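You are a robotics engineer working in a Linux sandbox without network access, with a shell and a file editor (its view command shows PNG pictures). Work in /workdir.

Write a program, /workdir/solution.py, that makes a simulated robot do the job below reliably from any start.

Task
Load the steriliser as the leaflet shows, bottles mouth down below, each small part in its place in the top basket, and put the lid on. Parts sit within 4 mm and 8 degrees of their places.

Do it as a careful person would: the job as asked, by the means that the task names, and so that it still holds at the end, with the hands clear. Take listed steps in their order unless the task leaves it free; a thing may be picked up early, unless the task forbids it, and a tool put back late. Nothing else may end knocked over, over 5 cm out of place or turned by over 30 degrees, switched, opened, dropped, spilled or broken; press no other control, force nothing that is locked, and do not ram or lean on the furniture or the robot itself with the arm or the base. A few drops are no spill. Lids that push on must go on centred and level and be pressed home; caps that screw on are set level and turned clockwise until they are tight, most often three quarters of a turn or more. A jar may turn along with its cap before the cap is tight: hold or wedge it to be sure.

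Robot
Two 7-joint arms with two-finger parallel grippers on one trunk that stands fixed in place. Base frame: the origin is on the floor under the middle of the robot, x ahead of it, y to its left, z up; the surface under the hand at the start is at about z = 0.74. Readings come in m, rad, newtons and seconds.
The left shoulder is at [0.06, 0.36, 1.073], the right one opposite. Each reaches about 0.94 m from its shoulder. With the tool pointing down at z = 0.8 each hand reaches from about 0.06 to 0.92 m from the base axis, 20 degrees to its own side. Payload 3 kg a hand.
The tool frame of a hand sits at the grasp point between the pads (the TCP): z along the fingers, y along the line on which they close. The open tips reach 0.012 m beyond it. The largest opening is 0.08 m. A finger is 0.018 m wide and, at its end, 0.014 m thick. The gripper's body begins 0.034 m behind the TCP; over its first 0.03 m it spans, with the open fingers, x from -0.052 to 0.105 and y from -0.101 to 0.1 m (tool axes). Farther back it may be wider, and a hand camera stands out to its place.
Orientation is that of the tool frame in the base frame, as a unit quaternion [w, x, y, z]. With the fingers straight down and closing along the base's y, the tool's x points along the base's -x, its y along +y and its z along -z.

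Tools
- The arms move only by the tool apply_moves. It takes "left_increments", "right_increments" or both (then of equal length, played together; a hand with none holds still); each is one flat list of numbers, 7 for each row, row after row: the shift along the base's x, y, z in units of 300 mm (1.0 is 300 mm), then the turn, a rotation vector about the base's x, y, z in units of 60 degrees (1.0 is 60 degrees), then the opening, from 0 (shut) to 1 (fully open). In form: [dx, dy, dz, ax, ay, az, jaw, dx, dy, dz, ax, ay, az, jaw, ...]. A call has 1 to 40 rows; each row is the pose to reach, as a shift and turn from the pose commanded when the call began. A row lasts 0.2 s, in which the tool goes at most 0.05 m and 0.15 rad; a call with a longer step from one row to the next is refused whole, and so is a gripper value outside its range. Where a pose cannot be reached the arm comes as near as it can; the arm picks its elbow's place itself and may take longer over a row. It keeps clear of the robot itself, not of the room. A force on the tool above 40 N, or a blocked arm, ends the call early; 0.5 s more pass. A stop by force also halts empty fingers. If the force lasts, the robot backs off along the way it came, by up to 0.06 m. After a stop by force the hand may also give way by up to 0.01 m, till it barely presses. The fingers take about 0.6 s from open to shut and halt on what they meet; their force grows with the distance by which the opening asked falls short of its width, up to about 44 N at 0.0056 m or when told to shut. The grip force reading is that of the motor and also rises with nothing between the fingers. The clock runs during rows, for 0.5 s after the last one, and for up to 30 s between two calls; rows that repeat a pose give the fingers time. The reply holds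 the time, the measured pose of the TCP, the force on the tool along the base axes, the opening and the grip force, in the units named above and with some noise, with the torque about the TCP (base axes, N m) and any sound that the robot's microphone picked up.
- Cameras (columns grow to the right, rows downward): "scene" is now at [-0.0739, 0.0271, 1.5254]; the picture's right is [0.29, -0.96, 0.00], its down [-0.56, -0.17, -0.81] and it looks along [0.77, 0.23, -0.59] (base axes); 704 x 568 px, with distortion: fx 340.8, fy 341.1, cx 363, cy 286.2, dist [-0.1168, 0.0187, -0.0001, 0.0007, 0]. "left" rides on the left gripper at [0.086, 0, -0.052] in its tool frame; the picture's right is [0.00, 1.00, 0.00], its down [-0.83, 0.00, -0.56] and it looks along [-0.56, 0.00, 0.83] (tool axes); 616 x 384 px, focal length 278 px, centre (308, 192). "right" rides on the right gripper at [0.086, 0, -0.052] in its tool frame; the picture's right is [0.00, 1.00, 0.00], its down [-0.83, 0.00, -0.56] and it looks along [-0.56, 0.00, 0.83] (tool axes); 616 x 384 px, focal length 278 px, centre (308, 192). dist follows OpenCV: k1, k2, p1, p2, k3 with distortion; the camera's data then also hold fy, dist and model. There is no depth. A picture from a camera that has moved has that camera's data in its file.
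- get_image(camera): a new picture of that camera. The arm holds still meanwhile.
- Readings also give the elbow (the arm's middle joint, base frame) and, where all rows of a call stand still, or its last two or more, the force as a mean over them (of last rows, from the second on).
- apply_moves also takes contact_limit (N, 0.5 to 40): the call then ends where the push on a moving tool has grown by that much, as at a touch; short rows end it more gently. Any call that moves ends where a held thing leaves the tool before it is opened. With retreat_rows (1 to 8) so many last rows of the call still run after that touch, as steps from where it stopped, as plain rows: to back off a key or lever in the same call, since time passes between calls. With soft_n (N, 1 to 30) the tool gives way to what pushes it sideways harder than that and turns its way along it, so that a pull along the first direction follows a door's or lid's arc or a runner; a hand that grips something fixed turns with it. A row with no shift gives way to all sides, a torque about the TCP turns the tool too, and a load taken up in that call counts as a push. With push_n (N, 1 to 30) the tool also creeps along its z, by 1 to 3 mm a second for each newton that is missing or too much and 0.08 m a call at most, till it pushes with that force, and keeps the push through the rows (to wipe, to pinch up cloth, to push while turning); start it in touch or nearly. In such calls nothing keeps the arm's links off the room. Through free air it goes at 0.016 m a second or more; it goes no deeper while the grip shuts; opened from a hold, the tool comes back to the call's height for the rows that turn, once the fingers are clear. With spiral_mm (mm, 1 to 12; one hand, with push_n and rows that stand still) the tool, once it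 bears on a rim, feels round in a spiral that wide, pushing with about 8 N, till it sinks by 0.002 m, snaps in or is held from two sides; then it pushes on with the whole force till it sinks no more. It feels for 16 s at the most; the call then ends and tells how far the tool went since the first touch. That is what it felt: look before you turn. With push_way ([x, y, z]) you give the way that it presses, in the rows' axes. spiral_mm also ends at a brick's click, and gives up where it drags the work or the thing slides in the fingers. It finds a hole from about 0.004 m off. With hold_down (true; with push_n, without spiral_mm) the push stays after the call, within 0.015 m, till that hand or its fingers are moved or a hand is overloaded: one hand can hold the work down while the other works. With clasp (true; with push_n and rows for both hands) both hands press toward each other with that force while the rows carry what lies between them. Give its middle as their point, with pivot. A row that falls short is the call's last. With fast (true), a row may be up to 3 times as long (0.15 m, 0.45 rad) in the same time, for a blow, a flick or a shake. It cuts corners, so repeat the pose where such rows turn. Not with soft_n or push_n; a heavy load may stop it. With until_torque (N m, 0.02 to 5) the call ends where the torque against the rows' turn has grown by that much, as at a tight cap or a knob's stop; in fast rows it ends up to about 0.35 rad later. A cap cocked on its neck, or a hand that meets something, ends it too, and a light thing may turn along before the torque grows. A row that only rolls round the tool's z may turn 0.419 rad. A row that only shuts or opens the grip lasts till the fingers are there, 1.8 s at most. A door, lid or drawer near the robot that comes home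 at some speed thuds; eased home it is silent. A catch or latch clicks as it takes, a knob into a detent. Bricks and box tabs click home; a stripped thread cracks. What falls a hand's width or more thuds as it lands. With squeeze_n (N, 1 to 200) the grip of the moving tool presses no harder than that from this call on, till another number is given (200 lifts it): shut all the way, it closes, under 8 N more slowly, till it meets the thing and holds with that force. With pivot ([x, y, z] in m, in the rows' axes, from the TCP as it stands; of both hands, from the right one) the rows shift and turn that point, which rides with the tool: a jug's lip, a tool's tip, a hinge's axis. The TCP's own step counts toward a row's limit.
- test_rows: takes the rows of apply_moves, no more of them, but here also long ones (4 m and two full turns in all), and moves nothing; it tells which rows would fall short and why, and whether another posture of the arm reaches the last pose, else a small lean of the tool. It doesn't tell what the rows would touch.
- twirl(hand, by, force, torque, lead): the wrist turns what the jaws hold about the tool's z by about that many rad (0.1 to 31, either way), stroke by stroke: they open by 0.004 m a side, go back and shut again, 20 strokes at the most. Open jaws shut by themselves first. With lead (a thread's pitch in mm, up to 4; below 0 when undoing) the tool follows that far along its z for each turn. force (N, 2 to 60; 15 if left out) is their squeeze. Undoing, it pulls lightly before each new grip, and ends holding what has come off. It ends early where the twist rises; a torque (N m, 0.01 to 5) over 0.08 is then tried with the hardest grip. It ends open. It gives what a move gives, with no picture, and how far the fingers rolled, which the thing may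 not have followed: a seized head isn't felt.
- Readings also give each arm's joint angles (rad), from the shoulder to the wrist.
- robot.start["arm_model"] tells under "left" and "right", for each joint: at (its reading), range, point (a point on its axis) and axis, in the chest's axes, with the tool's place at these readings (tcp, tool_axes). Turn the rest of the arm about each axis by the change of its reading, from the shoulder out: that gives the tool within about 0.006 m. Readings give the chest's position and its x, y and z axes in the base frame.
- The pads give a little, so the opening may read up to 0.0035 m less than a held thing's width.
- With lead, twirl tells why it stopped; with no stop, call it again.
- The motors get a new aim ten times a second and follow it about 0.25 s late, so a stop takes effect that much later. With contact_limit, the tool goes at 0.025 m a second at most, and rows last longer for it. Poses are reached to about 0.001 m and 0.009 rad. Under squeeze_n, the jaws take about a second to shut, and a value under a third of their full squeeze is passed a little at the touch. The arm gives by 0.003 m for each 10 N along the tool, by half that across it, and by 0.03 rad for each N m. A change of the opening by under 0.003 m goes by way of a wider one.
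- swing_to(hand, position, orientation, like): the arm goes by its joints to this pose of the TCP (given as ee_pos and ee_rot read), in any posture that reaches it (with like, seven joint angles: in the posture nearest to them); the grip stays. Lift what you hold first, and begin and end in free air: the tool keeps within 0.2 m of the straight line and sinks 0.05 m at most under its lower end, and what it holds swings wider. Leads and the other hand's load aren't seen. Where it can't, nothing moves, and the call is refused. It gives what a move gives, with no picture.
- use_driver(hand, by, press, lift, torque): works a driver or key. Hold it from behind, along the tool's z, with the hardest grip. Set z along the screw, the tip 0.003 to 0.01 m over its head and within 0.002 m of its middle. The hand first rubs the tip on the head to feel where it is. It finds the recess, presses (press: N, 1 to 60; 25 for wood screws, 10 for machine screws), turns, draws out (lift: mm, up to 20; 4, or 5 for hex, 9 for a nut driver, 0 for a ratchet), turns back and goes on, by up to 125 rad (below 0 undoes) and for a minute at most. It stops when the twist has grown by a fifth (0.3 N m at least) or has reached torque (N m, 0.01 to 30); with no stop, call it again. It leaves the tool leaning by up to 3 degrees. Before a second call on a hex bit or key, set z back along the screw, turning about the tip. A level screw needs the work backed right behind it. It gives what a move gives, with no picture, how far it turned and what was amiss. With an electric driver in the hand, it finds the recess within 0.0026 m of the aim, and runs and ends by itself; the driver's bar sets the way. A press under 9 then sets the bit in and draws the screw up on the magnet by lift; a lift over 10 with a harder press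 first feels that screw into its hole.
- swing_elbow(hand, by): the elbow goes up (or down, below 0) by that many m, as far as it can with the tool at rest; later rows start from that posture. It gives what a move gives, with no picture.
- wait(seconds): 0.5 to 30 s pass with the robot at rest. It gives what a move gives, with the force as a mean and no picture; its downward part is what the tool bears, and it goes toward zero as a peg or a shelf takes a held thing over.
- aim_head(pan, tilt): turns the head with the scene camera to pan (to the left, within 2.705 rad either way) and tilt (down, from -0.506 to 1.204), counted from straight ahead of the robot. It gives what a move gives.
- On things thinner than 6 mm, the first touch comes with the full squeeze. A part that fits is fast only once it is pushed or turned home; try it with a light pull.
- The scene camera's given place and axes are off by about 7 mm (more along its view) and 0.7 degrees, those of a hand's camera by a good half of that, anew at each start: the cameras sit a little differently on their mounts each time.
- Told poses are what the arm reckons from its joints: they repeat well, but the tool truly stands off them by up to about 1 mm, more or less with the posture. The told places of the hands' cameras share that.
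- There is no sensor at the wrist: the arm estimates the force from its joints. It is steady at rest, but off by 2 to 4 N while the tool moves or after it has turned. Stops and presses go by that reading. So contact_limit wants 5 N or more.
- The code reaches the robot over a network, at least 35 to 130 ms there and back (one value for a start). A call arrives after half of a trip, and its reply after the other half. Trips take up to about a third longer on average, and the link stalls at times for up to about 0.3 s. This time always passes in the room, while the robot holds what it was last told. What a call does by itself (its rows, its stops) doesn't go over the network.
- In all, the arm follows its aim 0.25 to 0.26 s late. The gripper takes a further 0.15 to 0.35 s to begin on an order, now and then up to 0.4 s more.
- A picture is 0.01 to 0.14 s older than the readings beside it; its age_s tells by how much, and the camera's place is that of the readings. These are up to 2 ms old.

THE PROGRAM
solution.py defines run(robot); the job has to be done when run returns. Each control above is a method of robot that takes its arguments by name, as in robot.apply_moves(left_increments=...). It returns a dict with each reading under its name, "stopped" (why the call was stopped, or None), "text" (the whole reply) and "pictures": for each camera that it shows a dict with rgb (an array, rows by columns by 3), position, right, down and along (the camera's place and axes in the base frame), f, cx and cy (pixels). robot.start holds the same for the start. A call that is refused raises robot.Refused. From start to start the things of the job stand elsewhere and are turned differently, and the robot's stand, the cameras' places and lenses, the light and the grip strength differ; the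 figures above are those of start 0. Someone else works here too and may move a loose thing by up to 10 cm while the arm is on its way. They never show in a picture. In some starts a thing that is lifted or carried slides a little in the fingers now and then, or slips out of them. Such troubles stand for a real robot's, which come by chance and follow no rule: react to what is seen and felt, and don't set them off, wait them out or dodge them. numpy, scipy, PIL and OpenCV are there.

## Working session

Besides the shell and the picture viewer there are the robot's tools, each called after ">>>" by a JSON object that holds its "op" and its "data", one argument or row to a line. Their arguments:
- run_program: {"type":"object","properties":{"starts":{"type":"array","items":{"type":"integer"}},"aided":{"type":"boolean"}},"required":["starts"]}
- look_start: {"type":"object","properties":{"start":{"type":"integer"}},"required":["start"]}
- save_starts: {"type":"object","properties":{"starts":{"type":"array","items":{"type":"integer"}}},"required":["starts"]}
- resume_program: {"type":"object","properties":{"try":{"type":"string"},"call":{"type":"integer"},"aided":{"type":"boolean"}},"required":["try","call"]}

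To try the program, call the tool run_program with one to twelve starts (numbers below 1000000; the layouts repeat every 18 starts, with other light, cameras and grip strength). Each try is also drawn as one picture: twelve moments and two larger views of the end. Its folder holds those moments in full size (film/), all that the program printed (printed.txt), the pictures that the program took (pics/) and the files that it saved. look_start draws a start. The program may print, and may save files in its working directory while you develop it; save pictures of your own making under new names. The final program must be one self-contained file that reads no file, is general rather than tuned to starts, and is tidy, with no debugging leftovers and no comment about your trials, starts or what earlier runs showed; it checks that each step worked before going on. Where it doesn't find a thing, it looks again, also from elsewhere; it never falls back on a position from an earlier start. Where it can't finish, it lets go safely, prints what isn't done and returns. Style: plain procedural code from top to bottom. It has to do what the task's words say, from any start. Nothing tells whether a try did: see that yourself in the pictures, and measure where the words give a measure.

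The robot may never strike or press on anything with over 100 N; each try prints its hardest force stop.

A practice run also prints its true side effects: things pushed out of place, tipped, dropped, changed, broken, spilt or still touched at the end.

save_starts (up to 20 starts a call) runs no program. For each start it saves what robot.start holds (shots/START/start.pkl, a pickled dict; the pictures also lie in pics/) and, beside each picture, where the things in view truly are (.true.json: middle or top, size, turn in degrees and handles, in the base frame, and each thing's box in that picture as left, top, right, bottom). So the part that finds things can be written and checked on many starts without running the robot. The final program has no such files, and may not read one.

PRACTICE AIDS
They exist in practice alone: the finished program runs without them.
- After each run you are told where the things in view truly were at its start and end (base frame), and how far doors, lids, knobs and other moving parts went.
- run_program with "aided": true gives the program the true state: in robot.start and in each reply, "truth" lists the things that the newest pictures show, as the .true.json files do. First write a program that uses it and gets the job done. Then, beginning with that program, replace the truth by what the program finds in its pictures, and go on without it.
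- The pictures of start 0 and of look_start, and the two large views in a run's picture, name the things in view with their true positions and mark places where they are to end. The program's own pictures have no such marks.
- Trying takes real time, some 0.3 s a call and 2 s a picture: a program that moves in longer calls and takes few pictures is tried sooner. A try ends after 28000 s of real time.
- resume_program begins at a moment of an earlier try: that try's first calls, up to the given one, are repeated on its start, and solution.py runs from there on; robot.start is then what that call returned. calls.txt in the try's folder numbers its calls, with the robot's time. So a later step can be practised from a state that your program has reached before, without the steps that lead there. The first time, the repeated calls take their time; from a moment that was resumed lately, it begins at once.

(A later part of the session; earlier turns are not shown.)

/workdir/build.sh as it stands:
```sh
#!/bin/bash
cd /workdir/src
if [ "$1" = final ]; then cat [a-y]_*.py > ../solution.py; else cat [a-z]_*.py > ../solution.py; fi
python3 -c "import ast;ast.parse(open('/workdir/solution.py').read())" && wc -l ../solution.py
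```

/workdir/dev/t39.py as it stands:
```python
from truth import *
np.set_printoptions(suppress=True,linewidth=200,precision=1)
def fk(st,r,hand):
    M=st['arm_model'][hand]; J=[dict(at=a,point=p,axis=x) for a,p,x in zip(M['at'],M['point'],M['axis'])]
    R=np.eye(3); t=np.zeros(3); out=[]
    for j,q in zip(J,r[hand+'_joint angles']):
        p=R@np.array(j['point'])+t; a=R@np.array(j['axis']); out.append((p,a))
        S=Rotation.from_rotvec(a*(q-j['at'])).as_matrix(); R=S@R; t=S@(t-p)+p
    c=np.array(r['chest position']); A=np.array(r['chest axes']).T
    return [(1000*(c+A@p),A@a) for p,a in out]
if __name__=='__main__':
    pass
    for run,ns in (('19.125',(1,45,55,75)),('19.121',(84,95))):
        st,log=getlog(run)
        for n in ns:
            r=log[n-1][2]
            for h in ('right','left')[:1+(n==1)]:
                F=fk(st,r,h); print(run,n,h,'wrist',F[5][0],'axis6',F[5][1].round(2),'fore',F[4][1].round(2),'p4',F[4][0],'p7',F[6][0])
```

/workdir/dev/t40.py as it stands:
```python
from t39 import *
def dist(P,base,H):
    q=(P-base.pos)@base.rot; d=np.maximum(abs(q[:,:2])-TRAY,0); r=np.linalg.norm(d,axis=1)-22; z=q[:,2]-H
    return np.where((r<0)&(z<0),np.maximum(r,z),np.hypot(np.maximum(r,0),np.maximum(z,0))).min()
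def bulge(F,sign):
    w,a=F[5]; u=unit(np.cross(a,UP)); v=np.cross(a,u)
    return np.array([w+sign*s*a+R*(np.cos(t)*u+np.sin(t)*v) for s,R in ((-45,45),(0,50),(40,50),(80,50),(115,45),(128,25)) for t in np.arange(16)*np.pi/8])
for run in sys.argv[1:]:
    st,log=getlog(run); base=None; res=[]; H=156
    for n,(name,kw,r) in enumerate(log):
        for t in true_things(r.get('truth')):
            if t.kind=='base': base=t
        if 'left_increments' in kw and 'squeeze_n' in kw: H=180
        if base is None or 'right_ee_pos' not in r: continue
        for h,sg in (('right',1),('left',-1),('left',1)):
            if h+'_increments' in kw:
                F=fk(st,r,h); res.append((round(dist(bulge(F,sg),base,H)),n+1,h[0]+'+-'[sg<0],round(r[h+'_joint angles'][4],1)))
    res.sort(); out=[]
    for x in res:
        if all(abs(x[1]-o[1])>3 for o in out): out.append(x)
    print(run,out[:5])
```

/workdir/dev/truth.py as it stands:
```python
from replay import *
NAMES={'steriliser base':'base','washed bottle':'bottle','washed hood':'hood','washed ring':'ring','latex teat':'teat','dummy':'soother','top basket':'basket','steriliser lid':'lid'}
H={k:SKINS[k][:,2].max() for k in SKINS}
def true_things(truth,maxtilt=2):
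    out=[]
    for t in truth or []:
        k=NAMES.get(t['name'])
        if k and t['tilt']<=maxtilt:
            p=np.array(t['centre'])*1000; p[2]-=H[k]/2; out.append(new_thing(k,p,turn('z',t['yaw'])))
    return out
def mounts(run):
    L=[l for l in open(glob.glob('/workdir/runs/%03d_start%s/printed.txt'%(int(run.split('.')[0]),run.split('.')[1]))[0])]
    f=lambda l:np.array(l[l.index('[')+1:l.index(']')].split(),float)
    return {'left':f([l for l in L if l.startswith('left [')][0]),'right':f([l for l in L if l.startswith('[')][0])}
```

```bash
cd /workdir && cat src/e_find.py src/f_plan.py
```

```text
# ------------------------------------------------------------------------------------------------------ finding

# Stretches of the table to look over, one after the other, for a thing that is not where it was last.
AREAS = np.array([(x, y, TABLE) for x in (400, 660, 840) for y in (-330, -110, 170, 470)], float)


def known(job, kind):
    return [thing for thing in job.things if thing.kind == kind]


def find_large(job, thing, pictures, centre):
    """Looks for the mat, the base, the basket or the lid: flat on the table, or on top of what it belongs on."""
    searches = [(np.r_[centre[:2], TABLE] + grid(200, 200), ON_TABLE, None)]
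    for seat in seats(job, thing.kind) if thing.kind in SEATS else ():
        if not seat[0].lost:
            searches.append((seat_pos(seat) + np.outer((0, 12, 24), UP), LOOSE, seat[0]))
    before = thing.pos, thing.rot
    for (places, freedom, support), picture in product(searches, pictures):
        starts = [new_thing(thing.kind, place, turn('z', yaw)) for place in places for yaw in range(-180, 0, 6)]
        ranked = best_shifts(starts, [picture], grid(104, 8), 5)[:3]
        guesses = [guess for score, guess in ranked if score > max(0.3, 0.87 * ranked[0][0])]
        score = fit_best(job, thing, guesses, [picture], freedom, (14, 10, 7, 4, 2.5, 2)) if guesses else 0
        if score > SEEN - 0.05 and in_view(job, thing, [picture]):
            fit(job, [thing], pictures, freedom)
            thing.lost, thing.on = False, support
            return
    relocate(job, thing, *before)


def find_leaflet(job, pictures):
    """The leaflet leans behind the base, and only has to be kept clear of."""
    base = known(job, 'base')[0]
    starts = [new_thing('leaflet', (850, base.pos[1], TABLE + 3), turn('xz', (61, yaw))) for yaw in range(-105, -74, 3)]
    shifts = grid(120, 6)
    scores = np.array([match(start, pictures, [visible_edges(job, start, picture) for picture in pictures], shifts, 5)
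                       for start in starts])
    start, shift = np.unravel_index(scores.argmax(), scores.shape)
    job.things.append(new_thing('leaflet', starts[start].pos + shifts[shift], starts[start].rot))


def apart(job, part):
    """Whether the part is clear of all others that are accounted for."""
    return all(np.linalg.norm(middle(part) - middle(other)) > 20
               for other in job.things if other.kind in PARTS and other is not part and not other.lost)


def find_on_mat(job, kind, pictures):
    """Finds those parts of this kind that stand upright on the mat."""
    mat = known(job, 'mat')[0]
    starts = [new_thing(kind, mat.pos + shift + 4.2 * UP, mat.rot) for shift in grid(150, 50)]
    guesses = [guess for _, guess in best_shifts(starts, pictures, grid(25, 2.5), 2.5)[:20]]
    for part in known(job, kind):
        while part.lost and guesses:
            guess = guesses.pop(0)
            if apart(job, guess):
                part.lost = fit_best(job, part, [guess], pictures, ON_TABLE, (4, 2.5, 2)) < SEEN or not apart(job, part)
                part.on = mat


def unexplained(job, picture, colour):
    """From 0 to 1 for each pixel: whether it stands out in this colour, which no known thing accounts for."""
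    around = cv2.medianBlur(picture.smooth.astype(np.uint8), 71)
    standing_out = np.minimum(np.linalg.norm(np.log((picture.smooth + 6) / (around + 6.0)), axis=-1) / 0.8, 1)
    tint = np.exp(-(picture.mismatch[colour] / 0.2) ** 2) * standing_out * picture.free
    for thing in job.things:
        for shape in SHAPES[thing.kind]:
            if shape.colour == colour and not thing.lost:
                spots = np.clip(project(picture, thing.pos + shape.skin[::5] @ thing.rot.T), -3000, 3000)
                cv2.fillConvexPoly(tint, cv2.convexHull(spots.astype(np.int32)), 0)
    return cv2.GaussianBlur(tint, (0, 0), 2.5)


def sightings(job, kind, pictures, centre):
    """Points on the table, the mat or a tray over which the pictures show a blob of this kind's colour."""
    surfaces = relief(thing for thing in job.things if thing.kind not in PARTS and not thing.lost)
    surfaces = cv2.morphologyEx(cv2.dilate(surfaces, disc(2)), cv2.MORPH_OPEN, disc(22))
    spots = centre + grid(320, 6)
    spots[:, 2] = surfaces[cells(spots)]
    circle = np.array([(np.cos(angle), np.sin(angle)) for angle in np.arange(8) * np.pi / 4])
    scores = np.zeros(len(spots))
    for colour in {shape.colour for shape in SHAPES[kind]}:
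        blobs = 0
        for picture in pictures:
            tint, around = unexplained(job, picture, colour), (circle @ picture.axes[:, :2].T)[:, None]
            inner, outer = (pixel(tint, project(picture, spots + 20 * UP + radius * around)) for radius in (11, 38))
            blobs += np.maximum(inner.mean(0) - np.median(outer, axis=0), 0) / len(pictures)
        scores = np.maximum(scores, blobs)
    found = []
    while len(found) < 6 and scores.max() > 0.05:
        found.append(spots[scores.argmax()])
        scores[np.linalg.norm(spots - found[-1], axis=1) < 32] = 0
    return found


def find_part(job, part, pictures, centre):
    """Looks for a part that may have come to rest anywhere and any way up."""
    spins = [turn('zyz', (heading(part) - way, slant, way)) for slant in range(0, 181, 15)
             for way in np.linspace(0, 360, max(1, round(24 * np.sin(np.radians(slant)))), endpoint=False)]
    step = HEIGHTS[part.kind] / 30 + 1.5
    shifts = np.concatenate([grid(5 * step, step) + height * UP for height in (0, 8, 16)])
    ground = cv2.dilate(relief(thing for thing in job.things if not thing.lost), disc(4))
    best = SURE - 0.05, part.pos, part.rot
    for spot in sightings(job, part.kind, pictures, centre):
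        starts = [new_thing(part.kind, spot, rot) for rot in spins]
        for start in starts:
            start.pos = start.pos + spot - np.r_[middle(start)[:2], skin(start)[:, 2].min()]
        guesses = [guess for _, guess in best_shifts(starts, pictures, shifts, 3)[:10]]
        score, points = fit_best(job, part, guesses, pictures, LOOSE, (7, 5, 4, 2.5, 2)), skin(part)
        edges = [visible_edges(job, part, picture) for picture in pictures]
        score += np.clip(match(part, pictures, edges, np.zeros((1, 3)), 2)[0] - 0.55, 0, 0.1)
        resting = points[:, 2].min() > TABLE - 5 and (points[:, 2] - ground[cells(points)]).min() < 5
        if score > best[0] and resting and apart(job, part):
            best, part.lost, part.on = (score, part.pos, part.rot), False, None
        if best[0] > SURE + 0.1:
            break
    relocate(job, part, *best[1:])


def covered(job, thing):
    """Whether the basket or the lid is over the thing."""
    offsets = [(thing.pos - top.pos) @ top.rot for top in known(job, 'basket') + known(job, 'lid') if not top.lost]
    return any(abs(u) < TRAY[0] + 20 and abs(v) < TRAY[1] + 20 and height < -10 for u, v, height in offsets)


def look_over(job, target):
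    """Looks at the target from three sides, checks the things near it from the top down, and seeks the lost ones."""
    hand, side = ('left', -1) if target[1] > 0 else ('right', 1)
    pictures = views(job, hand, [(target, side * yaw) for yaw in (170, 60, -50)])
    for kinds, radius, find in ((('lid', 'basket', 'base', 'mat'), 250, find_large), (PARTS, 170, find_part)):
        things = [thing for kind in kinds for thing in known(job, kind) if pictures]
        for thing in things:
            near = np.linalg.norm((thing.pos - target)[:2]) < radius
            if near and not covered(job, thing) and in_view(job, thing, pictures):
                on_mat = thing.on and thing.on.kind == 'mat'
                freedom = ON_TABLE if thing.kind in ('mat', 'base') else STANDING if on_mat else LOOSE
                thing.lost = not track(job, thing, pictures, freedom) or thing.kind in PARTS and not apart(job, thing)
        for thing in reversed(things):
            if thing.lost:
                find(job, thing, pictures, target)


def take_stock(job):
    """Seeks each lost thing where it was last, and then all over the table."""
    for thing in job.things:
        if thing.lost:
            areas = AREAS[np.argsort(np.linalg.norm((AREAS - thing.pos)[:, :2], axis=1))]
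            for target in [np.r_[thing.pos[:2], min(thing.pos[2], TABLE + 100)], *areas]:
                look_over(job, target)
                if not thing.lost:
                    return take_stock(job)
            raise GiveUp(f'a {thing.kind} is nowhere to be seen')


def survey(job):
    """Finds all things, and from the same pictures how each camera sits on its hand."""
    pictures = {}
    for hand, pose in (('left', PARKED['left'] + (40, 0, 0, 0, 0)), ('right', PARKED['right'] + (40, 230, 0, 0, 0))):
        move(job, hand, [raised(job.pose[hand], max(0, 1050 - job.pose[hand][2])), pose], WIDEST)
        pictures[hand] = [photograph(job, hand)]
    sides = {'mat': ('right', -280), 'base': ('right', 0), 'basket': ('left', 400), 'lid': ('left', 400)}
    job.things = [new_thing(kind, (720, y, TABLE), np.eye(3), lost=True) for kind, (_, y) in sides.items()]
    for thing in job.things:
        find_large(job, thing, pictures[sides[thing.kind][0]], thing.pos)
    take_stock(job)
    mat, base, basket, lid = job.things
    job.sill_end = mat.pos[1] + 200

    rim = base.pos + 80 * UP
    pictures['right'] += views(job, 'right', [(rim, 30), (mat.pos, -60), (mat.pos, 70), (mat.pos, 180)])
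    pictures['left'] += views(job, 'left', [((lid.pos + basket.pos) / 2, -10), (basket.pos, 50), (basket.pos, -170),
                                            (rim, -70)])
    for hand, things in (('left', [basket, base]), ('right', [mat, base])):
        fit(job, things, pictures[hand], ON_TABLE, (12, 8, 5), calibrate=True)
        fit(job, things, pictures[hand], ON_TABLE, calibrate=True)
    fit(job, [lid], pictures['left'], ON_TABLE, (10, 6, 4, 2))
    find_leaflet(job, pictures['left'] + pictures['right'])

    parts = [new_thing(kind, mat.pos, mat.rot, lost=True) for kind, count in PARTS.items() for _ in range(count)]
    job.things += parts
    for kind in ('bottle', 'hood', 'ring', 'teat', 'soother'):
        find_on_mat(job, kind, pictures['right'])
    fit(job, [part for part in parts if not part.lost] + [base], pictures['right'], ON_TABLE, calibrate=True)
    take_stock(job)


# ----------------------------------------------------------------------------------------------------- planning

# For each kind, in the leaflet's order: what it goes on, and where its foot belongs in that thing's frame.
SEATS = {
    'bottle': ('base', [(u, v, 45.5) for u, v in mirrored(72, 40)]),
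    'basket': ('base', [(0, 0, 149.5)]),
    'ring': ('basket', [(u, v, 3.8) for u, v in mirrored(52, 0) + mirrored(0, 56)]),
    'teat': ('basket', [(u, v, 3.8) for u, v in mirrored(52, 56)]),
    'soother': ('basket', [(u, v, 5) for u, v in mirrored(104, 0)]),
    'hood': ('basket', [(u, v, 3.8) for u, v in mirrored(104, 56)]),
    'lid': ('basket', [(0, 0, 24.5)]),
}

# tips: heights on the upright thing that the fingertips come down to, the surest first; fallen: the same for a fallen
# one; spare: how much higher they may stay; drop: how far above its seat it may be let go; play: room at each pad
# before they shut; squeeze, press: newtons in the grip and on the seat.
GRIPS = {kind: SimpleNamespace(tips=tips, fallen=fallen, spare=spare, drop=drop, play=play, squeeze=squeeze, press=press)
         for kind, tips, fallen, spare, drop, play, squeeze, press in (
             ('bottle', (75,), (76, 50, 20), 9, 6, 5, 22, 7), ('basket', (34,), (34,), 2, 0, 9, 25, 12),
             ('ring', (2.5,), (1,), 4, 6, 4, 18, 7), ('teat', (4.5, 22), (4.5, 22, -8), 2, 7, 4, 15, 7),
             ('soother', (31.5,), (19, 31.5, 2), 0, 10, 5, 18, 7), ('hood', (10,), (10, 0, 20), 10, 14, 4, 18, 7),
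             ('lid', (42,), (42,), 4, 0, 8, 35, 20))}
YAWS, TILTS = np.arange(-240.0, 241, 10), np.arange(-45.0, 51, 5)
TABLE_TILTS = (-30, 45)    # the most that the hand can lean with its fingers down at the table


def seats(job, kind):
    """The places for this kind, as (the thing that has them, the spot in its frame)."""
    owner = known(job, SEATS[kind][0])[0]
    return [(owner, np.array(spot, float)) for spot in SEATS[kind][1]]


def seat_pos(seat):
    return seat[0].pos + seat[0].rot @ seat[1]


def seated(thing, seat):
    offset = middle(thing) - seat_pos(seat) - HEIGHTS[thing.kind] / 2 * UP
    if thing.lost or thing.hand or np.linalg.norm(offset[:2]) > 3.7:
        return False
    if thing.kind in PARTS:
        return abs(offset[2]) < 3 and lean(thing) < 7
    highest_corner = offset[2] + abs(thing.rot[2, :2]) @ TRAY
    return highest_corner < 3 and abs(wrap(heading(thing) - heading(seat[0]), 180)) < 2


def free_seats(job, kinds):
    """The (kind, seat) pairs still to be filled, in order, and the seats of each kind from the farthest on."""
    return [(kind, seat) for kind in kinds
            for seat in sorted(seats(job, kind), key=lambda seat: -np.linalg.norm(seat_pos(seat) - SHOULDERS['right']))
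            if not any(seated(thing, seat) for thing in known(job, kind))]


def misfit_cost(kind, angle):
    """What it costs to put a thing down turned by this angle from the way that the leaflet shows."""
    cost = {'basket': np.inf, 'lid': np.inf, 'soother': 80}.get(kind, 0)
    return np.where(abs(wrap(angle, 180)) < 1, 0, cost)


def grasp_poses(foot, axis, tip, yaws, tilts):
    """Poses in which the pads are on the axis of a thing, with the fingertips' last corner at the height `tip` on it."""
    poses = np.stack(np.broadcast_arrays(0.0, 0.0, 0.0, yaws, tilts), axis=-1).reshape(-1, 5)
    along = tool_axes(poses)[..., 2]
    height = tip + 5.5 * abs(along @ axis) + 9 * np.linalg.norm(np.cross(along, axis), axis=1)
    poses[:, :3] = foot + height[:, None] * axis - 6 * along
    return poses


def clearance_maps(job, target=None):
    return [height_map(job, margin, target) for margin in (2, 4, 8)]


def pose_costs(job, hand, poses, rise, opening, maps, lifts):
    """For each lift of each pose: its cost in nearness to things and to the arm's limits; infinite if it is unusable."""
    costs = np.full((len(lifts), len(poses)), np.inf)
    usable = np.flatnonzero(strain(hand, poses) >= 0)
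    for height in (0, rise + 12):
        usable = usable[attainable(job, hand, raised(poses[usable], height))] if len(usable) else usable
    points = hand_points(opening)
    for heights, cost, gap in zip(maps, (30, 10, 0), (0.5, 1, 1.4)):
        if len(usable):
            clear = gaps(hand, poses[usable], points, heights) + lifts[:, None] > gap
            costs[:, usable] = np.where(clear, cost, costs[:, usable])
            usable = usable[clear[-1]]
    for pose in job.failed[hand]:
        costs += 50 * (np.linalg.norm(poses - pose, axis=1) < 28)
    costs += np.clip(25 - np.minimum(strain(hand, poses), strain(hand, raised(poses, rise))), 0, 25)
    costs += 100 * np.maximum(0.35 - wrist_bend(hand, poses), 0)
    return costs + 0.5 * abs(poses[:, 4]) + 0.2 * np.maximum(-poses[:, 4], 0)


def rise_over(thing, pose):
    """How far above this grasp the hand waits, with the fingertips clear of the thing."""
    return skin(thing)[:, 2].max() + 28 - pose[2]


def rise_at(seat):
    """How far above its seat a thing waits, clear of the whole of what it goes into."""
    return skin(seat[0])[:, 2].max() + 12 - seat_pos(seat)[2]


def breadth(kind, tip):
    """The width of an upright thing between pads that come down to this height on it."""
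    points = SKINS[kind]
    return 2 * np.linalg.norm(points[points[:, 2] > tip, :2], axis=1).max()


def seating_costs(job, hand, thing, tip, seat):
    """For each lift, tilt and yaw of a grasp on the upright thing: the cost of the best way to seat it from there."""
    grip, offset = GRIPS[thing.kind], wrap(heading(seat[0]) - heading(thing), 10)
    poses = grasp_poses(seat_pos(seat), UP, tip, YAWS + offset, TILTS[:, None])
    costs = pose_costs(job, hand, poses, rise_at(seat) + grip.spare + 6, breadth(thing.kind, tip) + 2 * grip.play,
                       clearance_maps(job), np.arange(grip.spare + grip.drop + 1) - 0.3)
    costs = np.min([costs[drop:drop + grip.spare + 1] + 2 * drop for drop in range(grip.drop + 1)], axis=0)
    change = YAWS + offset - YAWS[:, None]
    turning = 0.1 * abs(change) + misfit_cost(thing.kind, heading(thing) + change - heading(seat[0]))
    return (costs.reshape(-1, len(TILTS), 1, len(YAWS)) + turning).min(-1)


def cheapest_grasp(job, hand, thing, tip, costs, lifts, widths):
    """The plan with the least of these costs, which run over lifts, tilts and yaws."""
    costs = costs + 3 * lifts[:, None, None] + 0.05 * abs(YAWS - job.pose[hand][3])
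    lift, tilt, yaw = np.unravel_index(costs.argmin(), costs.shape)
    return SimpleNamespace(cost=costs.min(), hand=hand, thing=thing, tip=tip, lift=lifts[lift], tilt=TILTS[tilt],
                           yaw=YAWS[yaw], width=np.broadcast_to(widths, len(YAWS))[yaw])


def plan_upright(job, hand, things, tip, seat):
    """Plans for grasping each of these upright things: so as to reach the seat, or without one just to move it."""
    grip, width = GRIPS[things[0].kind], breadth(things[0].kind, tip)
    lifts, plans, seating = np.arange(grip.spare + 1), [], {}
    for thing in things:
        facing = round(heading(thing)) if misfit_cost(thing.kind, 90) else 0
        if facing not in seating:
            seating[facing] = seating_costs(job, hand, thing, tip, seat) if seat else 0
        poses = grasp_poses(thing.pos, thing.rot[:, 2], tip, YAWS, TILTS[:, None])
        costs = pose_costs(job, hand, poses, rise_over(thing, poses[0]), width + 2 * grip.play,
                           clearance_maps(job, thing), lifts).reshape(-1, len(TILTS), len(YAWS))
        costs += seating[facing] + 40 * grip.tips.index(tip)
        if thing.kind not in PARTS:    # a low camera comes close to a broad thing, and sees little of its rim
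            costs += 3 * np.maximum(-TILTS[:, None], 0)
        plans.append(cheapest_grasp(job, hand, thing, tip, costs, lifts, width))
    return plans


def plan_fallen(job, hand, thing, tip):
    """The plan for grasping a fallen thing: across its axis if there is room, and so that the hand can right it."""
    grip, axis, maps = GRIPS[thing.kind], thing.rot[:, 2], clearance_maps(job, thing)
    lifts, costs, widths = np.arange(-4, 8), [], []
    for yaw in YAWS:
        poses = grasp_poses(thing.pos, axis, tip, yaw, TILTS)
        seen = axis @ tool_axes(poses)
        points = (skin(thing) - poses[TILTS == 0, :3]) @ tool_axes(poses[TILTS == 0])[0]
        widths.append(2 * abs(points[abs(points[:, 0]) < 9, 1]).max())
        opening = widths[-1] + 2 * grip.play
        cost = pose_costs(job, hand, poses, rise_over(thing, poses[0]), min(opening, WIDEST), maps, lifts)
        upright_at = np.degrees(np.arctan2(seen[:, 0], -seen[:, 2]))
        left_over = 3 * abs(upright_at - np.clip(upright_at, *TABLE_TILTS)) + 0.2 * abs(upright_at)
        askew = np.arcsin(np.minimum(abs(seen[:, 1]), 1))
        costs.append(cost + left_over + 200 * np.sin(2 * askew) + 150 * askew + (np.inf if opening > WIDEST else 0))
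    return cheapest_grasp(job, hand, thing, tip, np.stack(costs, axis=-1) + 40 * grip.fallen.index(tip), lifts, widths)


def upright(thing):
    return lean(thing) < (15 if thing.kind in PARTS else 30)


def plan_pick(job, kind, seat):
    """Which thing to take next, with which hand and how. Strays go first, as they may lie in the way of the others."""
    waiting = [thing for thing in known(job, kind) if not any(seated(thing, place) for place in seats(job, kind))]
    strays = [thing for thing in waiting if not upright(thing) or thing.pos[2] > TABLE + 30]
    hands = ('right', 'left') if kind in PARTS else ('left', 'right')
    for things, goal, hand in product((strays, waiting), (seat, None), hands):
        standing = [thing for thing in things if upright(thing)]
        plans = [plan for tip in GRIPS[kind].tips if standing for plan in plan_upright(job, hand, standing, tip, goal)]
        plans += [plan_fallen(job, hand, thing, tip) for thing, tip in product(things, GRIPS[kind].fallen)
                  if goal is None and not upright(thing)]
        plans = [plan for plan in plans if np.isfinite(plan.cost)]
        if plans:
            return min(plans, key=lambda plan: plan.cost)
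    raise GiveUp(f'no hand can get hold of a {kind}')


def put_poses(job, hand, place, yaws, tilts):
    """Poses in which the thing in this hand has its foot over the place and its lowest point level with it."""
    thing, offset, rot = job.held[hand]
    poses = np.stack(np.broadcast_arrays(0.0, 0.0, 0.0, yaws, tilts), axis=-1).reshape(-1, 5)
    axes, points = tool_axes(poses), SKINS[thing.kind][::7]
    poses[:, :3] = place - axes @ offset
    poses[:, 2] += points[:, 2].min() - (axes[:, 2] @ rot @ points.T).min(1)
    return poses


def upright_tilt(job, hand):
    """The tilt at which the thing in this hand is upright."""
    axis = job.held[hand][2][:, 2]
    return np.degrees(np.arctan2(axis[0], -axis[2]))


def release_opening(job, hand):
    return min(job.width[hand] + 1 + 2 * GRIPS[job.held[hand][0].kind].play, WIDEST)


def plan_seating(job, hand, seat):
    """The pose in which the held thing is on its seat, and how far above that it has to be let go; or None."""
    thing, _, rot = job.held[hand]
    tilt, small = upright_tilt(job, hand), thing.kind in PARTS
    long_side = tool_axes((0, 0, 0, 0, tilt)) @ rot[:, 0]
    square = heading(seat[0]) - np.degrees(np.arctan2(long_side[1], long_side[0]))
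    slants, drops = np.arange(-6, 7, 2) if small else np.zeros(1), np.arange(GRIPS[thing.kind].drop + 3 * small + 1)
    poses = put_poses(job, hand, seat_pos(seat), YAWS + wrap(square, 10), tilt + slants[:, None])
    costs = pose_costs(job, hand, poses, rise_at(seat), release_opening(job, hand), clearance_maps(job), drops)
    costs += 2 * drops[:, None] + 7 * abs(poses[:, 4] - tilt) + 0.1 * abs(poses[:, 3] - job.pose[hand][3])
    costs += misfit_cost(thing.kind, poses[:, 3] - square)
    drop, best = np.unravel_index(costs.argmin(), costs.shape)
    return (poses[best], drops[drop]) if np.isfinite(costs.min()) and abs(rot[1, 2]) < 0.15 else None


def plan_setting_down(job, hand):
    """(Pose, floor height) pairs, the best first, for standing the held thing on the mat or on the table before it."""
    thing, _, rot = job.held[hand]
    mat, maps, surroundings = known(job, 'mat')[0], clearance_maps(job), height_map(job, 40)
    places = [mat.pos + (-250, along, 0) for along in (-20, 90, 220, 360, 600)]
    places += [mat.pos + mat.rot @ (u, v, 4) for u, v in product((-80, 0, 80), (-45, 0, 45))]
    options = []
    for place in places:
        poses = put_poses(job, hand, place, YAWS[::3], TILTS[:, None])
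        costs = pose_costs(job, hand, poses, 50, min(job.width[hand] + 24, WIDEST), maps, np.array([3]))[0]
        axes, on_mat = tool_axes(poses) @ rot[:, 2], place[2] > TABLE + 2
        costs += (3 + 2 * on_mat) * np.degrees(np.arccos(np.clip(axes[:, 2], -1, 1)))
        inward = axes[:, :2] @ unit((SHOULDERS[hand] - place)[:2])    # what topples toward the arm is hard to right
        costs += 200 * np.maximum(inward, 0)
        costs += 0.1 * abs(poses[:, 3] - job.pose[hand][3]) + abs(place - mat.pos) @ (0.1, 0.4, 0)
        costs[gaps(hand, poses, load_points(job, hand), surroundings) < -4] = np.inf
        options += [(costs.min(), poses[costs.argmin()], place[2])] if np.isfinite(costs.min()) else []
    return [option[1:] for option in sorted(options, key=lambda option: option[0])]
```

```bash
cd /workdir && cat src/g_job.py
```

```text
# ------------------------------------------------------------------------------------------------------ the job

# Where else to try, along and across the steriliser, when a thing comes to rest too high on its seat.
NUDGES = np.array([(0, 0, 0), (0, 0, 0), (0, 2, 0), (0, -2, 0), (2, 0, 0), (-2, 0, 0)], float)


def take_hold(job, hand, thing):
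    pos, axes = job.tool[hand]
    job.held[hand], thing.hand, thing.on = (thing, (thing.pos - pos) @ axes, axes.T @ thing.rot), hand, None


def let_go(job, hand, opening):
    """Opens the hand. Its thing counts as lost until it has been seen again."""
    thing = job.held[hand][0]
    job.held[hand], thing.hand, thing.lost = None, None, True
    set_jaws(job, hand, opening)


def still_held(job, hand):
    """After a stop: whether the fingers still meet something when they shut."""
    set_jaws(job, hand, 0)
    return job.width[hand] > 6


def carry(job, hand, goal):
    """Takes the held thing to the goal, and tells whether it got there. A slip on the way is an upset."""
    for _ in range(3):
        path = route(job, hand, goal, job.width[hand])
        if path is None:
            break
        if move(job, hand, path) and job.width[hand] > 6:
            return True
        if not still_held(job, hand):
            kind = job.held[hand][0].kind
            let_go(job, hand, WIDEST)
            raise Upset(f'a {kind} slipped out of the fingers')
        unwind(job, hand)
    job.failed[hand].append(goal)
    return False


def pick(job, plan):
    hand, thing, grip = plan.hand, plan.thing, GRIPS[plan.thing.kind]
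    opening = plan.width + 2 * grip.play

    def grasp():
        return raised(grasp_poses(thing.pos, thing.rot[:, 2], plan.tip, plan.yaw, plan.tilt)[0], plan.lift)

    def fail(reason):
        job.failed[hand].append(grasp())
        thing.lost = True
        raise Upset(reason)

    make_room(job, hand)
    rise = rise_over(thing, grasp())
    if not travel(job, hand, raised(grasp(), rise), opening):
        fail(f'the hand did not get to a {thing.kind}')
    before = thing.pos
    if not track(job, thing, [photograph(job, hand)], STANDING) or np.linalg.norm(thing.pos - before) > 5:
        thing.lost = True
        raise Upset(f'a {thing.kind} is no longer where it was')
    move(job, hand, [raised(grasp(), rise), grasp()], contact_limit=8)
    if job.tool[hand][0][2] < grasp()[2] + 3:
        set_jaws(job, hand, 0, squeeze_n=grip.squeeze)
    narrowest = plan.width - 7 if upright(thing) else 6
    if not narrowest < job.width[hand] < opening - 3:
        set_jaws(job, hand, opening)
        move(job, hand, [raised(grasp(), rise)])
        fail(f'the fingers missed a {thing.kind}')

    pos, axes = job.tool[hand]
    across, axis = axes[:, 1], thing.rot[:, 2]
    squared = unit(axis - across * (axis @ across)) if abs(axis @ across) < 0.7 else axis
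    spin = Rotation.align_vectors(squared, axis)[0].as_matrix()
    pinch = thing.pos + axis * ((pos - thing.pos) @ axis)
    relocate(job, thing, pinch + across * ((pos - pinch) @ across) + spin @ (thing.pos - pinch), spin @ thing.rot)
    take_hold(job, hand, thing)


def aim_at_seat(job, hand, seat):
    """Brings the held thing over its seat and checks both in a picture. Returns the plan for seating it."""
    thing, owner = job.held[hand][0], seat[0]
    for _ in range(4):
        plan = plan_seating(job, hand, seat)
        if plan is None:
            break
        if not carry(job, hand, raised(plan[0], rise_at(seat))):
            continue
        pictures = [photograph(job, hand)]
        if not track(job, thing, pictures, IN_FINGERS):
            break
        take_hold(job, hand, thing)
        if in_view(job, owner, pictures) and not track(job, owner, pictures, STANDING if owner.on else ON_TABLE):
            owner.lost = True
            raise Upset(f'the {owner.kind} is no longer where it was')
        plan = plan_seating(job, hand, seat)
        if plan is not None and np.linalg.norm(plan[0][3:] - job.pose[hand][3:]) < 25:
            return plan
    job.failed[hand].append(raised(job.pose[hand], -rise_at(seat)))
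    raise Upset(f'a {thing.kind} cannot be seated as it is held')


def put(job, hand, seat):
    """Lowers the held thing onto its seat, lets go once it is down, and checks that it stays there."""
    thing, grip, rise = job.held[hand][0], GRIPS[job.held[hand][0].kind], rise_at(seat)
    for nudge in NUDGES:
        pose, drop = aim_at_seat(job, hand, seat)
        pose[:3] += seat[0].rot @ nudge
        opening = release_opening(job, hand)
        lowest = raised(pose, drop if thing.kind in PARTS else -14)
        move(job, hand, [raised(pose, rise), lowest], contact_limit=grip.press)
        if job.tool[hand][0][2] - pose[2] < max(drop, grip.drop) + 2.2 or not still_held(job, hand):
            break
        move(job, hand, [raised(pose, rise)])
    else:
        seat[0].lost = True
        raise Upset(f'a {thing.kind} does not go down onto its seat')

    low = job.pose[hand]
    clear = raised(low, rise_over(thing, low))
    let_go(job, hand, opening)
    relocate(job, thing, np.r_[thing.pos[:2], seat_pos(seat)[2]], turn('z', heading(thing)))
    thing.on = seat[0]
    for attempt in range(3):
        if attempt:    # a thing can cling to the pads, and comes off them when it is set down again
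            move(job, hand, [raised(low, -1.5 * attempt)], contact_limit=7)
            set_jaws(job, hand, opening + 4 * attempt)
        move(job, hand, [clear])
        if track(job, thing, [photograph(job, hand)], STANDING):
            thing.lost = False
            break
    if not seated(thing, seat):
        thing.lost = True
        raise Upset(f'a {thing.kind} does not show on its seat')


def set_down(job, hand, lowest):
    """Lowers the held thing until it touches, lets go and lifts the hand clear."""
    thing = job.held[hand][0]
    move(job, hand, [lowest], contact_limit=7)
    clear = raised(job.pose[hand], rise_over(thing, job.pose[hand]))
    let_go(job, hand, min(job.width[hand] + 24, WIDEST))
    move(job, hand, [raised(job.pose[hand], -1), clear])


def set_aside(job, hand):
    """Stands the held thing in a free place, from where it can be grasped anew."""
    for pose, floor in plan_setting_down(job, hand):
        if carry(job, hand, raised(pose, 40)):
            thing = job.held[hand][0]
            if track(job, thing, [photograph(job, hand)], IN_FINGERS):
                take_hold(job, hand, thing)
            return set_down(job, hand, raised(job.pose[hand], floor - 1 - skin(thing)[:, 2].min()))
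    raise GiveUp('there is no room to set a thing down')


def recover(job):
    """After an upset: frees the hands and finds out where everything is."""
    for hand in SHOULDERS:
        if job.held[hand] is not None:
            try:
                set_aside(job, hand)
            except Upset as upset:
                print('Looking again:', upset)
    take_stock(job)


def load(job, kinds):
    """Fills all seats of these kinds in order, until a look from three sides shows every one of them filled."""
    for _ in range(len(free_seats(job, kinds)) + 16):
        if not free_seats(job, kinds):
            look_over(job, seat_pos((known(job, 'base')[0], 120 * UP)))
            take_stock(job)
            if not free_seats(job, kinds):
                return
        kind, seat = free_seats(job, kinds)[0]
        plan = plan_pick(job, kind, seat)
        try:
            pick(job, plan)
            put(job, plan.hand, seat)
        except Upset as upset:
            print('Looking again:', upset)
            recover(job)
    raise GiveUp('too many steps went wrong')


def begin(robot):
    """All that is known: the things, each hand's measured and commanded pose, what it holds, and its camera."""
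    job = SimpleNamespace(robot=robot, things=[], sill_end=-np.inf, tool={}, width={}, joints={}, commanded={},
                          held=dict.fromkeys(SHOULDERS), jaw=dict.fromkeys(SHOULDERS, WIDEST),
                          pose={hand: np.zeros(5) for hand in SHOULDERS}, failed={hand: [] for hand in SHOULDERS},
                          mount={hand: np.zeros(6) for hand in SHOULDERS},
                          cast={hand: colour_cast(robot.start['pictures'][hand]['rgb']) for hand in SHOULDERS})
    take_readings(job, robot.start)
    for hand in SHOULDERS:
        adopt_reading(job, hand)
    return job


def run(robot):
    job = begin(robot)
    small_parts = ('ring', 'teat', 'soother', 'hood')
    try:
        survey(job)
        load(job, ('bottle',))
        load(job, ('bottle', 'basket'))
        load(job, small_parts)
        load(job, small_parts + ('lid',))
        print('The steriliser is loaded and its lid is on.')
    except (GiveUp, robot.Refused) as reason:
        missing = [kind for kind, _ in free_seats(job, SEATS)] if job.things else list(SEATS)
        print(f'Stopped, as {reason}. Not in place:', ', '.join(missing))
    for hand in SHOULDERS:
        if job.held[hand] is not None:
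            set_down(job, hand, raised(job.pose[hand], TABLE - skin(job.held[hand][0])[:, 2].min()))
        park(job, hand)
```

```bash
cd /workdir && sed -i "s/^DROPS = .*/DROPS = (0, ())/" src/z_dev.py && ./build.sh && grep -n "^DROPS" solution.py
```

```text
1549 ../solution.py
1520:DROPS = (0, ())
```

>>> {"op": "run_program", "data": {
  "starts": [141,128,137,127],
  "aided": true
}}

```text
start 141: the program ran to its end; ended at 648 s after 273 calls; force stops 0; side effects: none; picture: runs/020_start141/film.png
truly, at the start (base frame, m): steriliser base middle [0.618, -0.076, 0.818], turned -80.0 degrees; washed bottle middle [0.828, -0.312, 0.794], turned -90.0 degrees; washed hood middle [0.764, -0.312, 0.765], turned -90.0 degrees; washed ring middle [0.7, -0.312, 0.754], turned -90.0 degrees; latex teat middle [0.636, -0.312, 0.763], turned -90.0 degrees; washed bottle middle [0.828, -0.384, 0.794], turned -90.0 degrees; washed hood middle [0.764, -0.384, 0.765], turned -90.0 degrees; washed ring middle [0.7, -0.384, 0.754], turned -90.0 degrees; latex teat middle [0.636, -0.384, 0.763], turned -90.0 degrees; washed bottle middle [0.828, -0.456, 0.794], turned -90.0 degrees; washed hood middle [0.764, -0.456, 0.765], turned -90.0 degrees; washed ring middle [0.7, -0.456, 0.754], turned -90.0 degrees; latex teat middle [0.636, -0.456, 0.763], turned -90.0 degrees; washed bottle middle [0.828, -0.528, 0.794], turned -90.0 degrees; washed hood middle [0.764, -0.528, 0.765], turned -90.0 degrees; washed ring middle [0.7, -0.528, 0.754], turned -90.0 degrees
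truly, at the end (base frame, m): steriliser base middle [0.618, -0.076, 0.818], turned -80.0 degrees; washed bottle middle [0.669, -0.141, 0.836], turned -90.0 degrees; washed hood middle [0.582, -0.188, 0.915], turned -100.0 degrees; washed ring middle [0.566, -0.086, 0.904], turned -59.0 degrees; latex teat middle [0.573, -0.137, 0.913], turned -111.0 degrees; washed hood middle [0.692, -0.169, 0.915], turned -90.0 degrees; washed ring middle [0.611, -0.025, 0.904], turned -69.0 degrees; latex teat middle [0.666, -0.016, 0.913], turned -90.0 degrees; washed bottle middle [0.566, -0.012, 0.836], turned -90.0 degrees; washed hood middle [0.547, 0.016, 0.915], turned -90.0 degrees; washed ring middle [0.676, -0.068, 0.904], turned -91.0 degrees; latex teat middle [0.684, -0.118, 0.913], turned -71.0 degrees; washed bottle middle [0.592, -0.155, 0.836], turned -92.0 degrees; washed hood middle [0.657, 0.035, 0.915], turned -90.0 degrees; washed ring middle [0.63, -0.127, 0.904], turned -80.0 degrees; latex teat middle [0.555, -0.035, 0.913], turned -88.0 degrees

start 128: the program ran to its end; ended at 617 s after 259 calls; force stops 0; side effects: none; picture: runs/020_start128/film.png
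truly, at the start (base frame, m): steriliser base middle [0.68, 0.123, 0.818], turned -107.0 degrees; washed bottle middle [0.857, -0.157, 0.794], turned -90.0 degrees; washed hood middle [0.793, -0.158, 0.765], turned -90.0 degrees; washed ring middle [0.729, -0.158, 0.754], turned -90.0 degrees; latex teat middle [0.665, -0.158, 0.763], turned -90.0 degrees; washed bottle middle [0.857, -0.229, 0.794], turned -90.0 degrees; washed hood middle [0.793, -0.23, 0.765], turned -90.0 degrees; washed ring middle [0.729, -0.23, 0.754], turned -90.0 degrees; latex teat middle [0.665, -0.23, 0.763], turned -90.0 degrees; washed bottle middle [0.858, -0.301, 0.794], turned -90.0 degrees; washed hood middle [0.794, -0.302, 0.765], turned -90.0 degrees; washed ring middle [0.73, -0.302, 0.754], turned -90.0 degrees; latex teat middle [0.666, -0.302, 0.763], turned -90.0 degrees; washed bottle middle [0.858, -0.373, 0.794], turned -90.0 degrees; washed hood middle [0.794, -0.374, 0.765], turned -90.0 degrees; washed ring middle [0.73, -0.374, 0.754], turned -90.0 degrees
truly, at the end (base frame, m): steriliser base middle [0.68, 0.123, 0.818], turned -107.0 degrees; washed bottle middle [0.621, 0.066, 0.836], turned -106.0 degrees; washed hood middle [0.658, 0.238, 0.915], turned -27.0 degrees; washed ring middle [0.666, 0.073, 0.904], turned -87.0 degrees; latex teat middle [0.642, 0.188, 0.913], turned -37.0 degrees; washed bottle middle [0.697, 0.042, 0.836], turned -87.0 degrees; washed hood middle [0.704, 0.007, 0.915], turned -77.0 degrees; washed ring middle [0.735, 0.106, 0.904], turned -57.0 degrees; latex teat middle [0.719, 0.056, 0.913], turned -67.0 degrees; washed bottle middle [0.663, 0.204, 0.836], turned -27.0 degrees; washed hood middle [0.597, 0.039, 0.915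], turned -96.0 degrees; washed ring middle [0.627, 0.139, 0.904], turned -88.0 degrees; latex teat middle [0.611, 0.088, 0.913], turned -56.0 degrees; washed bottle middle [0.74, 0.18, 0.836], turned -87.0 degrees; washed hood middle [0.764, 0.205, 0.915], turned -143.0 degrees; washed ring middle [0.696, 0.173, 0.904], turned -71.0 degrees

start 137: the program ran to its end; ended at 619 s after 261 calls; force stops 0; side effects: none; picture: runs/020_start137/film.png
truly, at the start (base frame, m): steriliser base middle [0.663, 0.123, 0.818], turned -107.0 degrees; washed bottle middle [0.858, -0.162, 0.794], turned -90.0 degrees; washed hood middle [0.794, -0.161, 0.765], turned -90.0 degrees; washed ring middle [0.73, -0.161, 0.754], turned -90.0 degrees; latex teat middle [0.666, -0.161, 0.763], turned -90.0 degrees; washed bottle middle [0.858, -0.234, 0.794], turned -90.0 degrees; washed hood middle [0.794, -0.233, 0.765], turned -90.0 degrees; washed ring middle [0.73, -0.233, 0.754], turned -90.0 degrees; latex teat middle [0.666, -0.233, 0.763], turned -90.0 degrees; washed bottle middle [0.858, -0.306, 0.794], turned -90.0 degrees; washed hood middle [0.794, -0.305, 0.765], turned -90.0 degrees; washed ring middle [0.73, -0.305, 0.754], turned -90.0 degrees; latex teat middle [0.666, -0.305, 0.763], turned -90.0 degrees; washed bottle middle [0.857, -0.378, 0.794], turned -90.0 degrees; washed hood middle [0.793, -0.377, 0.765], turned -90.0 degrees; washed ring middle [0.729, -0.377, 0.754], turned -90.0 degrees
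truly, at the end (base frame, m): steriliser base middle [0.663, 0.123, 0.818], turned -107.0 degrees; washed hood middle [0.638, 0.238, 0.915], turned -47.0 degrees; washed ring middle [0.647, 0.072, 0.904], turned -107.0 degrees; latex teat middle [0.7, 0.056, 0.913], turned -67.0 degrees; washed hood middle [0.746, 0.207, 0.915], turned -9.0 degrees; washed ring middle [0.716, 0.106, 0.904], turned -88.0 degrees; latex teat middle [0.731, 0.155, 0.913], turned -28.0 degrees; washed bottle middle [0.681, 0.042, 0.836], turned -87.0 degrees; washed hood middle [0.579, 0.039, 0.915], turned -97.0 degrees; washed ring middle [0.677, 0.172, 0.904], turned -77.0 degrees; latex teat middle [0.623, 0.187, 0.913], turned -56.0 degrees; washed hood middle [0.686, 0.006, 0.915], turned -97.0 degrees; washed ring middle [0.608, 0.138, 0.904], turned -87.0 degrees; latex teat middle [0.594, 0.089, 0.913], turned -97.0 degrees; dummy middle [0.692, 0.222, 0.916], turned 73.0 degrees; dummy middle [0.632, 0.022, 0.916], turned -116.0 degrees

start 127: the program ran to its end; ended at 629 s after 273 calls; force stops 0; side effects: none; picture: runs/020_start127/film.png
truly, at the start (base frame, m): steriliser base middle [0.689, 0.071, 0.818], turned -89.0 degrees; washed bottle middle [0.86, -0.162, 0.794], turned -90.0 degrees; washed hood middle [0.796, -0.162, 0.765], turned -90.0 degrees; washed ring middle [0.732, -0.162, 0.754], turned -90.0 degrees; latex teat middle [0.668, -0.162, 0.763], turned -90.0 degrees; washed bottle middle [0.86, -0.234, 0.794], turned -90.0 degrees; washed hood middle [0.796, -0.234, 0.765], turned -90.0 degrees; washed ring middle [0.732, -0.234, 0.754], turned -90.0 degrees; latex teat middle [0.668, -0.234, 0.763], turned -90.0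 degrees; washed bottle middle [0.86, -0.306, 0.794], turned -90.0 degrees; washed hood middle [0.796, -0.306, 0.765], turned -90.0 degrees; washed ring middle [0.732, -0.306, 0.754], turned -90.0 degrees; latex teat middle [0.668, -0.306, 0.763], turned -90.0 degrees; washed bottle middle [0.86, -0.378, 0.794], turned -90.0 degrees; washed hood middle [0.796, -0.378, 0.765], turned -90.0 degrees; washed ring middle [0.732, -0.378, 0.754], turned -90.0 degrees
truly, at the end (base frame, m): steriliser base middle [0.689, 0.071, 0.818], turned -89.0 degrees; washed bottle middle [0.65, -0.002, 0.836], turned -79.0 degrees; washed hood middle [0.635, -0.035, 0.915], turned -129.0 degrees; washed ring middle [0.633, 0.069, 0.904], turned -69.0 degrees; latex teat middle [0.635, 0.017, 0.913], turned -99.0 degrees; washed bottle middle [0.731, 0.0, 0.836], turned -89.0 degrees; washed hood middle [0.743, 0.175, 0.915], turned -15.0 degrees; washed ring middle [0.688, 0.122, 0.904], turned -50.0 degrees; latex teat middle [0.631, 0.121, 0.913], turned -90.0 degrees; washed hood middle [0.631, 0.172, 0.915], turned -49.0 degrees; washed ring middle [0.745, 0.072, 0.904], turned -89.0 degrees; latex teat middle [0.747, 0.02, 0.913], turned -91.0 degrees; washed hood middle [0.747, -0.032, 0.915], turned -89.0 degrees; washed ring middle [0.69, 0.019, 0.904], turned -89.0 degrees; latex teat middle [0.744, 0.124, 0.913], turned -138.0 degrees; dummy middle [0.691, -0.034, 0.916], turned -89.0 degrees
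```

```bash
cd /workdir && python3 dev/odd.py 20 2>&1 | head -80; python3 dev/t40.py 20.141 20.128 20.137 20.127 2>&1 | tail -12; for s in 141 128 137 127; do grep -a "^calls" runs/020_start$s/printed.txt; done
```

```text
== 020_start127
bottle right [ 860. -307.  744.] lean 0 [-72. -40.] cost 15 tip 75+0 yaw 30 tilt -10 w 48 cpu 0.4
   track1 bottle 0.54 [0.5 0.3 0.2] [-0.  -0.1 -0. ]
bottle right [ 860. -235.  744.] lean 0 [72. 40.] cost 22 tip 75+0 yaw 30 tilt -10 w 48 cpu 0.2
   track1 bottle 0.57 [-0.   0.3  0.6] [-0.   0.1  0. ]
bottle right [ 860. -162.  744.] lean 0 [ 72. -40.] cost 27 tip 75+0 yaw 20 tilt -15 w 48 cpu 0.2
   track1 bottle 0.43 UNSEEN [0. 0. 0.] [0. 0. 0.]
   track1 bottle 0.45 UNSEEN [0. 0. 0.] [0. 0. 0.]
   track1 bottle 0.43 UNSEEN [0. 0. 0.] [0. 0. 0.]
Looking again: a bottle does not show on its seat
calls 273 time [628.9] cpu 55
  TRUE bo 0.4/0/0 0.4/0/0 0.4/0/0 0.8/0/0 | ba ? | ri 1.0/1/0 0.1/1/0 1.0/1/0 0.0/1/0 | te 1.5/1/0 ? 1.5/1/0 1.1/1/0 | so ? ? | ho 2.0/0/0 1.0/0/0 1.1/0/0 0.2/0/0 | li ?
== 020_start128
calls 259 time [617.2] cpu 54
  TRUE bo 0.5/0/0 0.7/0/0 0.3/0/0 0.5/0/0 | ba ? | ri 0.8/1/0 1.2/1/0 0.7/1/0 1.6/1/0 | te 1.2/1/0 ? 1.7/1/0 1.1/1/0 | so ? ? | ho 1.4/0/0 1.1/0/0 1.3/0/0 0.9/0/0 | li ?
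== 020_start137
calls 261 time [619.4] cpu 54
  TRUE bo 0.6/0/0 0.7/0/0 1.1/0/0 0.9/0/0 | ba ? | ri 1.4/1/0 1.5/1/0 2.0/1/0 0.8/1/0 | te 2.7/1/0 1.6/1/0 ? 1.6/1/0 | so ? ? | ho 2.0/0/0 1.3/0/0 0.9/0/0 1.2/0/0 | li ?
== 020_start141
bottle right [ 829. -527.  744.] lean 0 [ 72. -40.] cost 9 tip 75+0 yaw 10 tilt -5 w 48 cpu 0.3
  #60 162.6 stopped in row 7 (right hand): the held thing left the tool; the commanded pose is now the measured one
   let go [ 215.6 -340.9   33.7] drop 0 yaw 10 tilt -5
Looking again: a bottle slipped out of the fingers
   track3 bottle 0.01 UNSEEN [0. 0. 0.] [0. 0. 0.]
FIND bottle found 0.85 [ 826.5 -524.8  743.9] lean 0 head -90 cpu 18
LOOK [('so', '0.9', '0.4', '5.5')]
LOOK [('so', '0.9', '0.4', '5.5')]
calls 273 time [648.2] cpu 76
  TRUE bo 0.1/0/0 0.2/0/0 1.5/0/0 1.4/0/0 | ba ? | ri 2.0/1/0 3.0/1/0 !3.2/1/0 !3.3/1/0 | te ? 2.1/1/0 1.1/1/0 1.9/1/0 | so ? ? | ho 2.3/0/0 2.2/0/0 1.1/0/0 0.8/0/0 | li ?
20.141 [(23, 178, 'r+', -0.6), (23, 238, 'r+', -0.1), (26, 138, 'r+', 0.1), (48, 148, 'r+', -0.2), (49, 118, 'r+', -0.2)]
20.128 [(63, 206, 'r+', -0.6), (65, 125, 'r+', -0.2), (65, 139, 'r+', -1.0), (69, 200, 'r+', 0.1), (72, 32, 'r+', -0.2)]
20.137 [(42, 177, 'r+', -0.3), (59, 202, 'r+', -0.8), (64, 126, 'r+', -0.3), (77, 140, 'r+', -0.9), (78, 32, 'r+', -0.3)]
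20.127 [(39, 138, 'r+', -0.2), (39, 240, 'r+', -0.4), (63, 178, 'r+', -0.6), (63, 207, 'r+', -1.2), (77, 213, 'r+', -1.1)]
calls 273 time [648.2] cpu 76
calls 259 time [617.2] cpu 54
calls 261 time [619.4] cpu 54
calls 273 time [628.9] cpu 55
```

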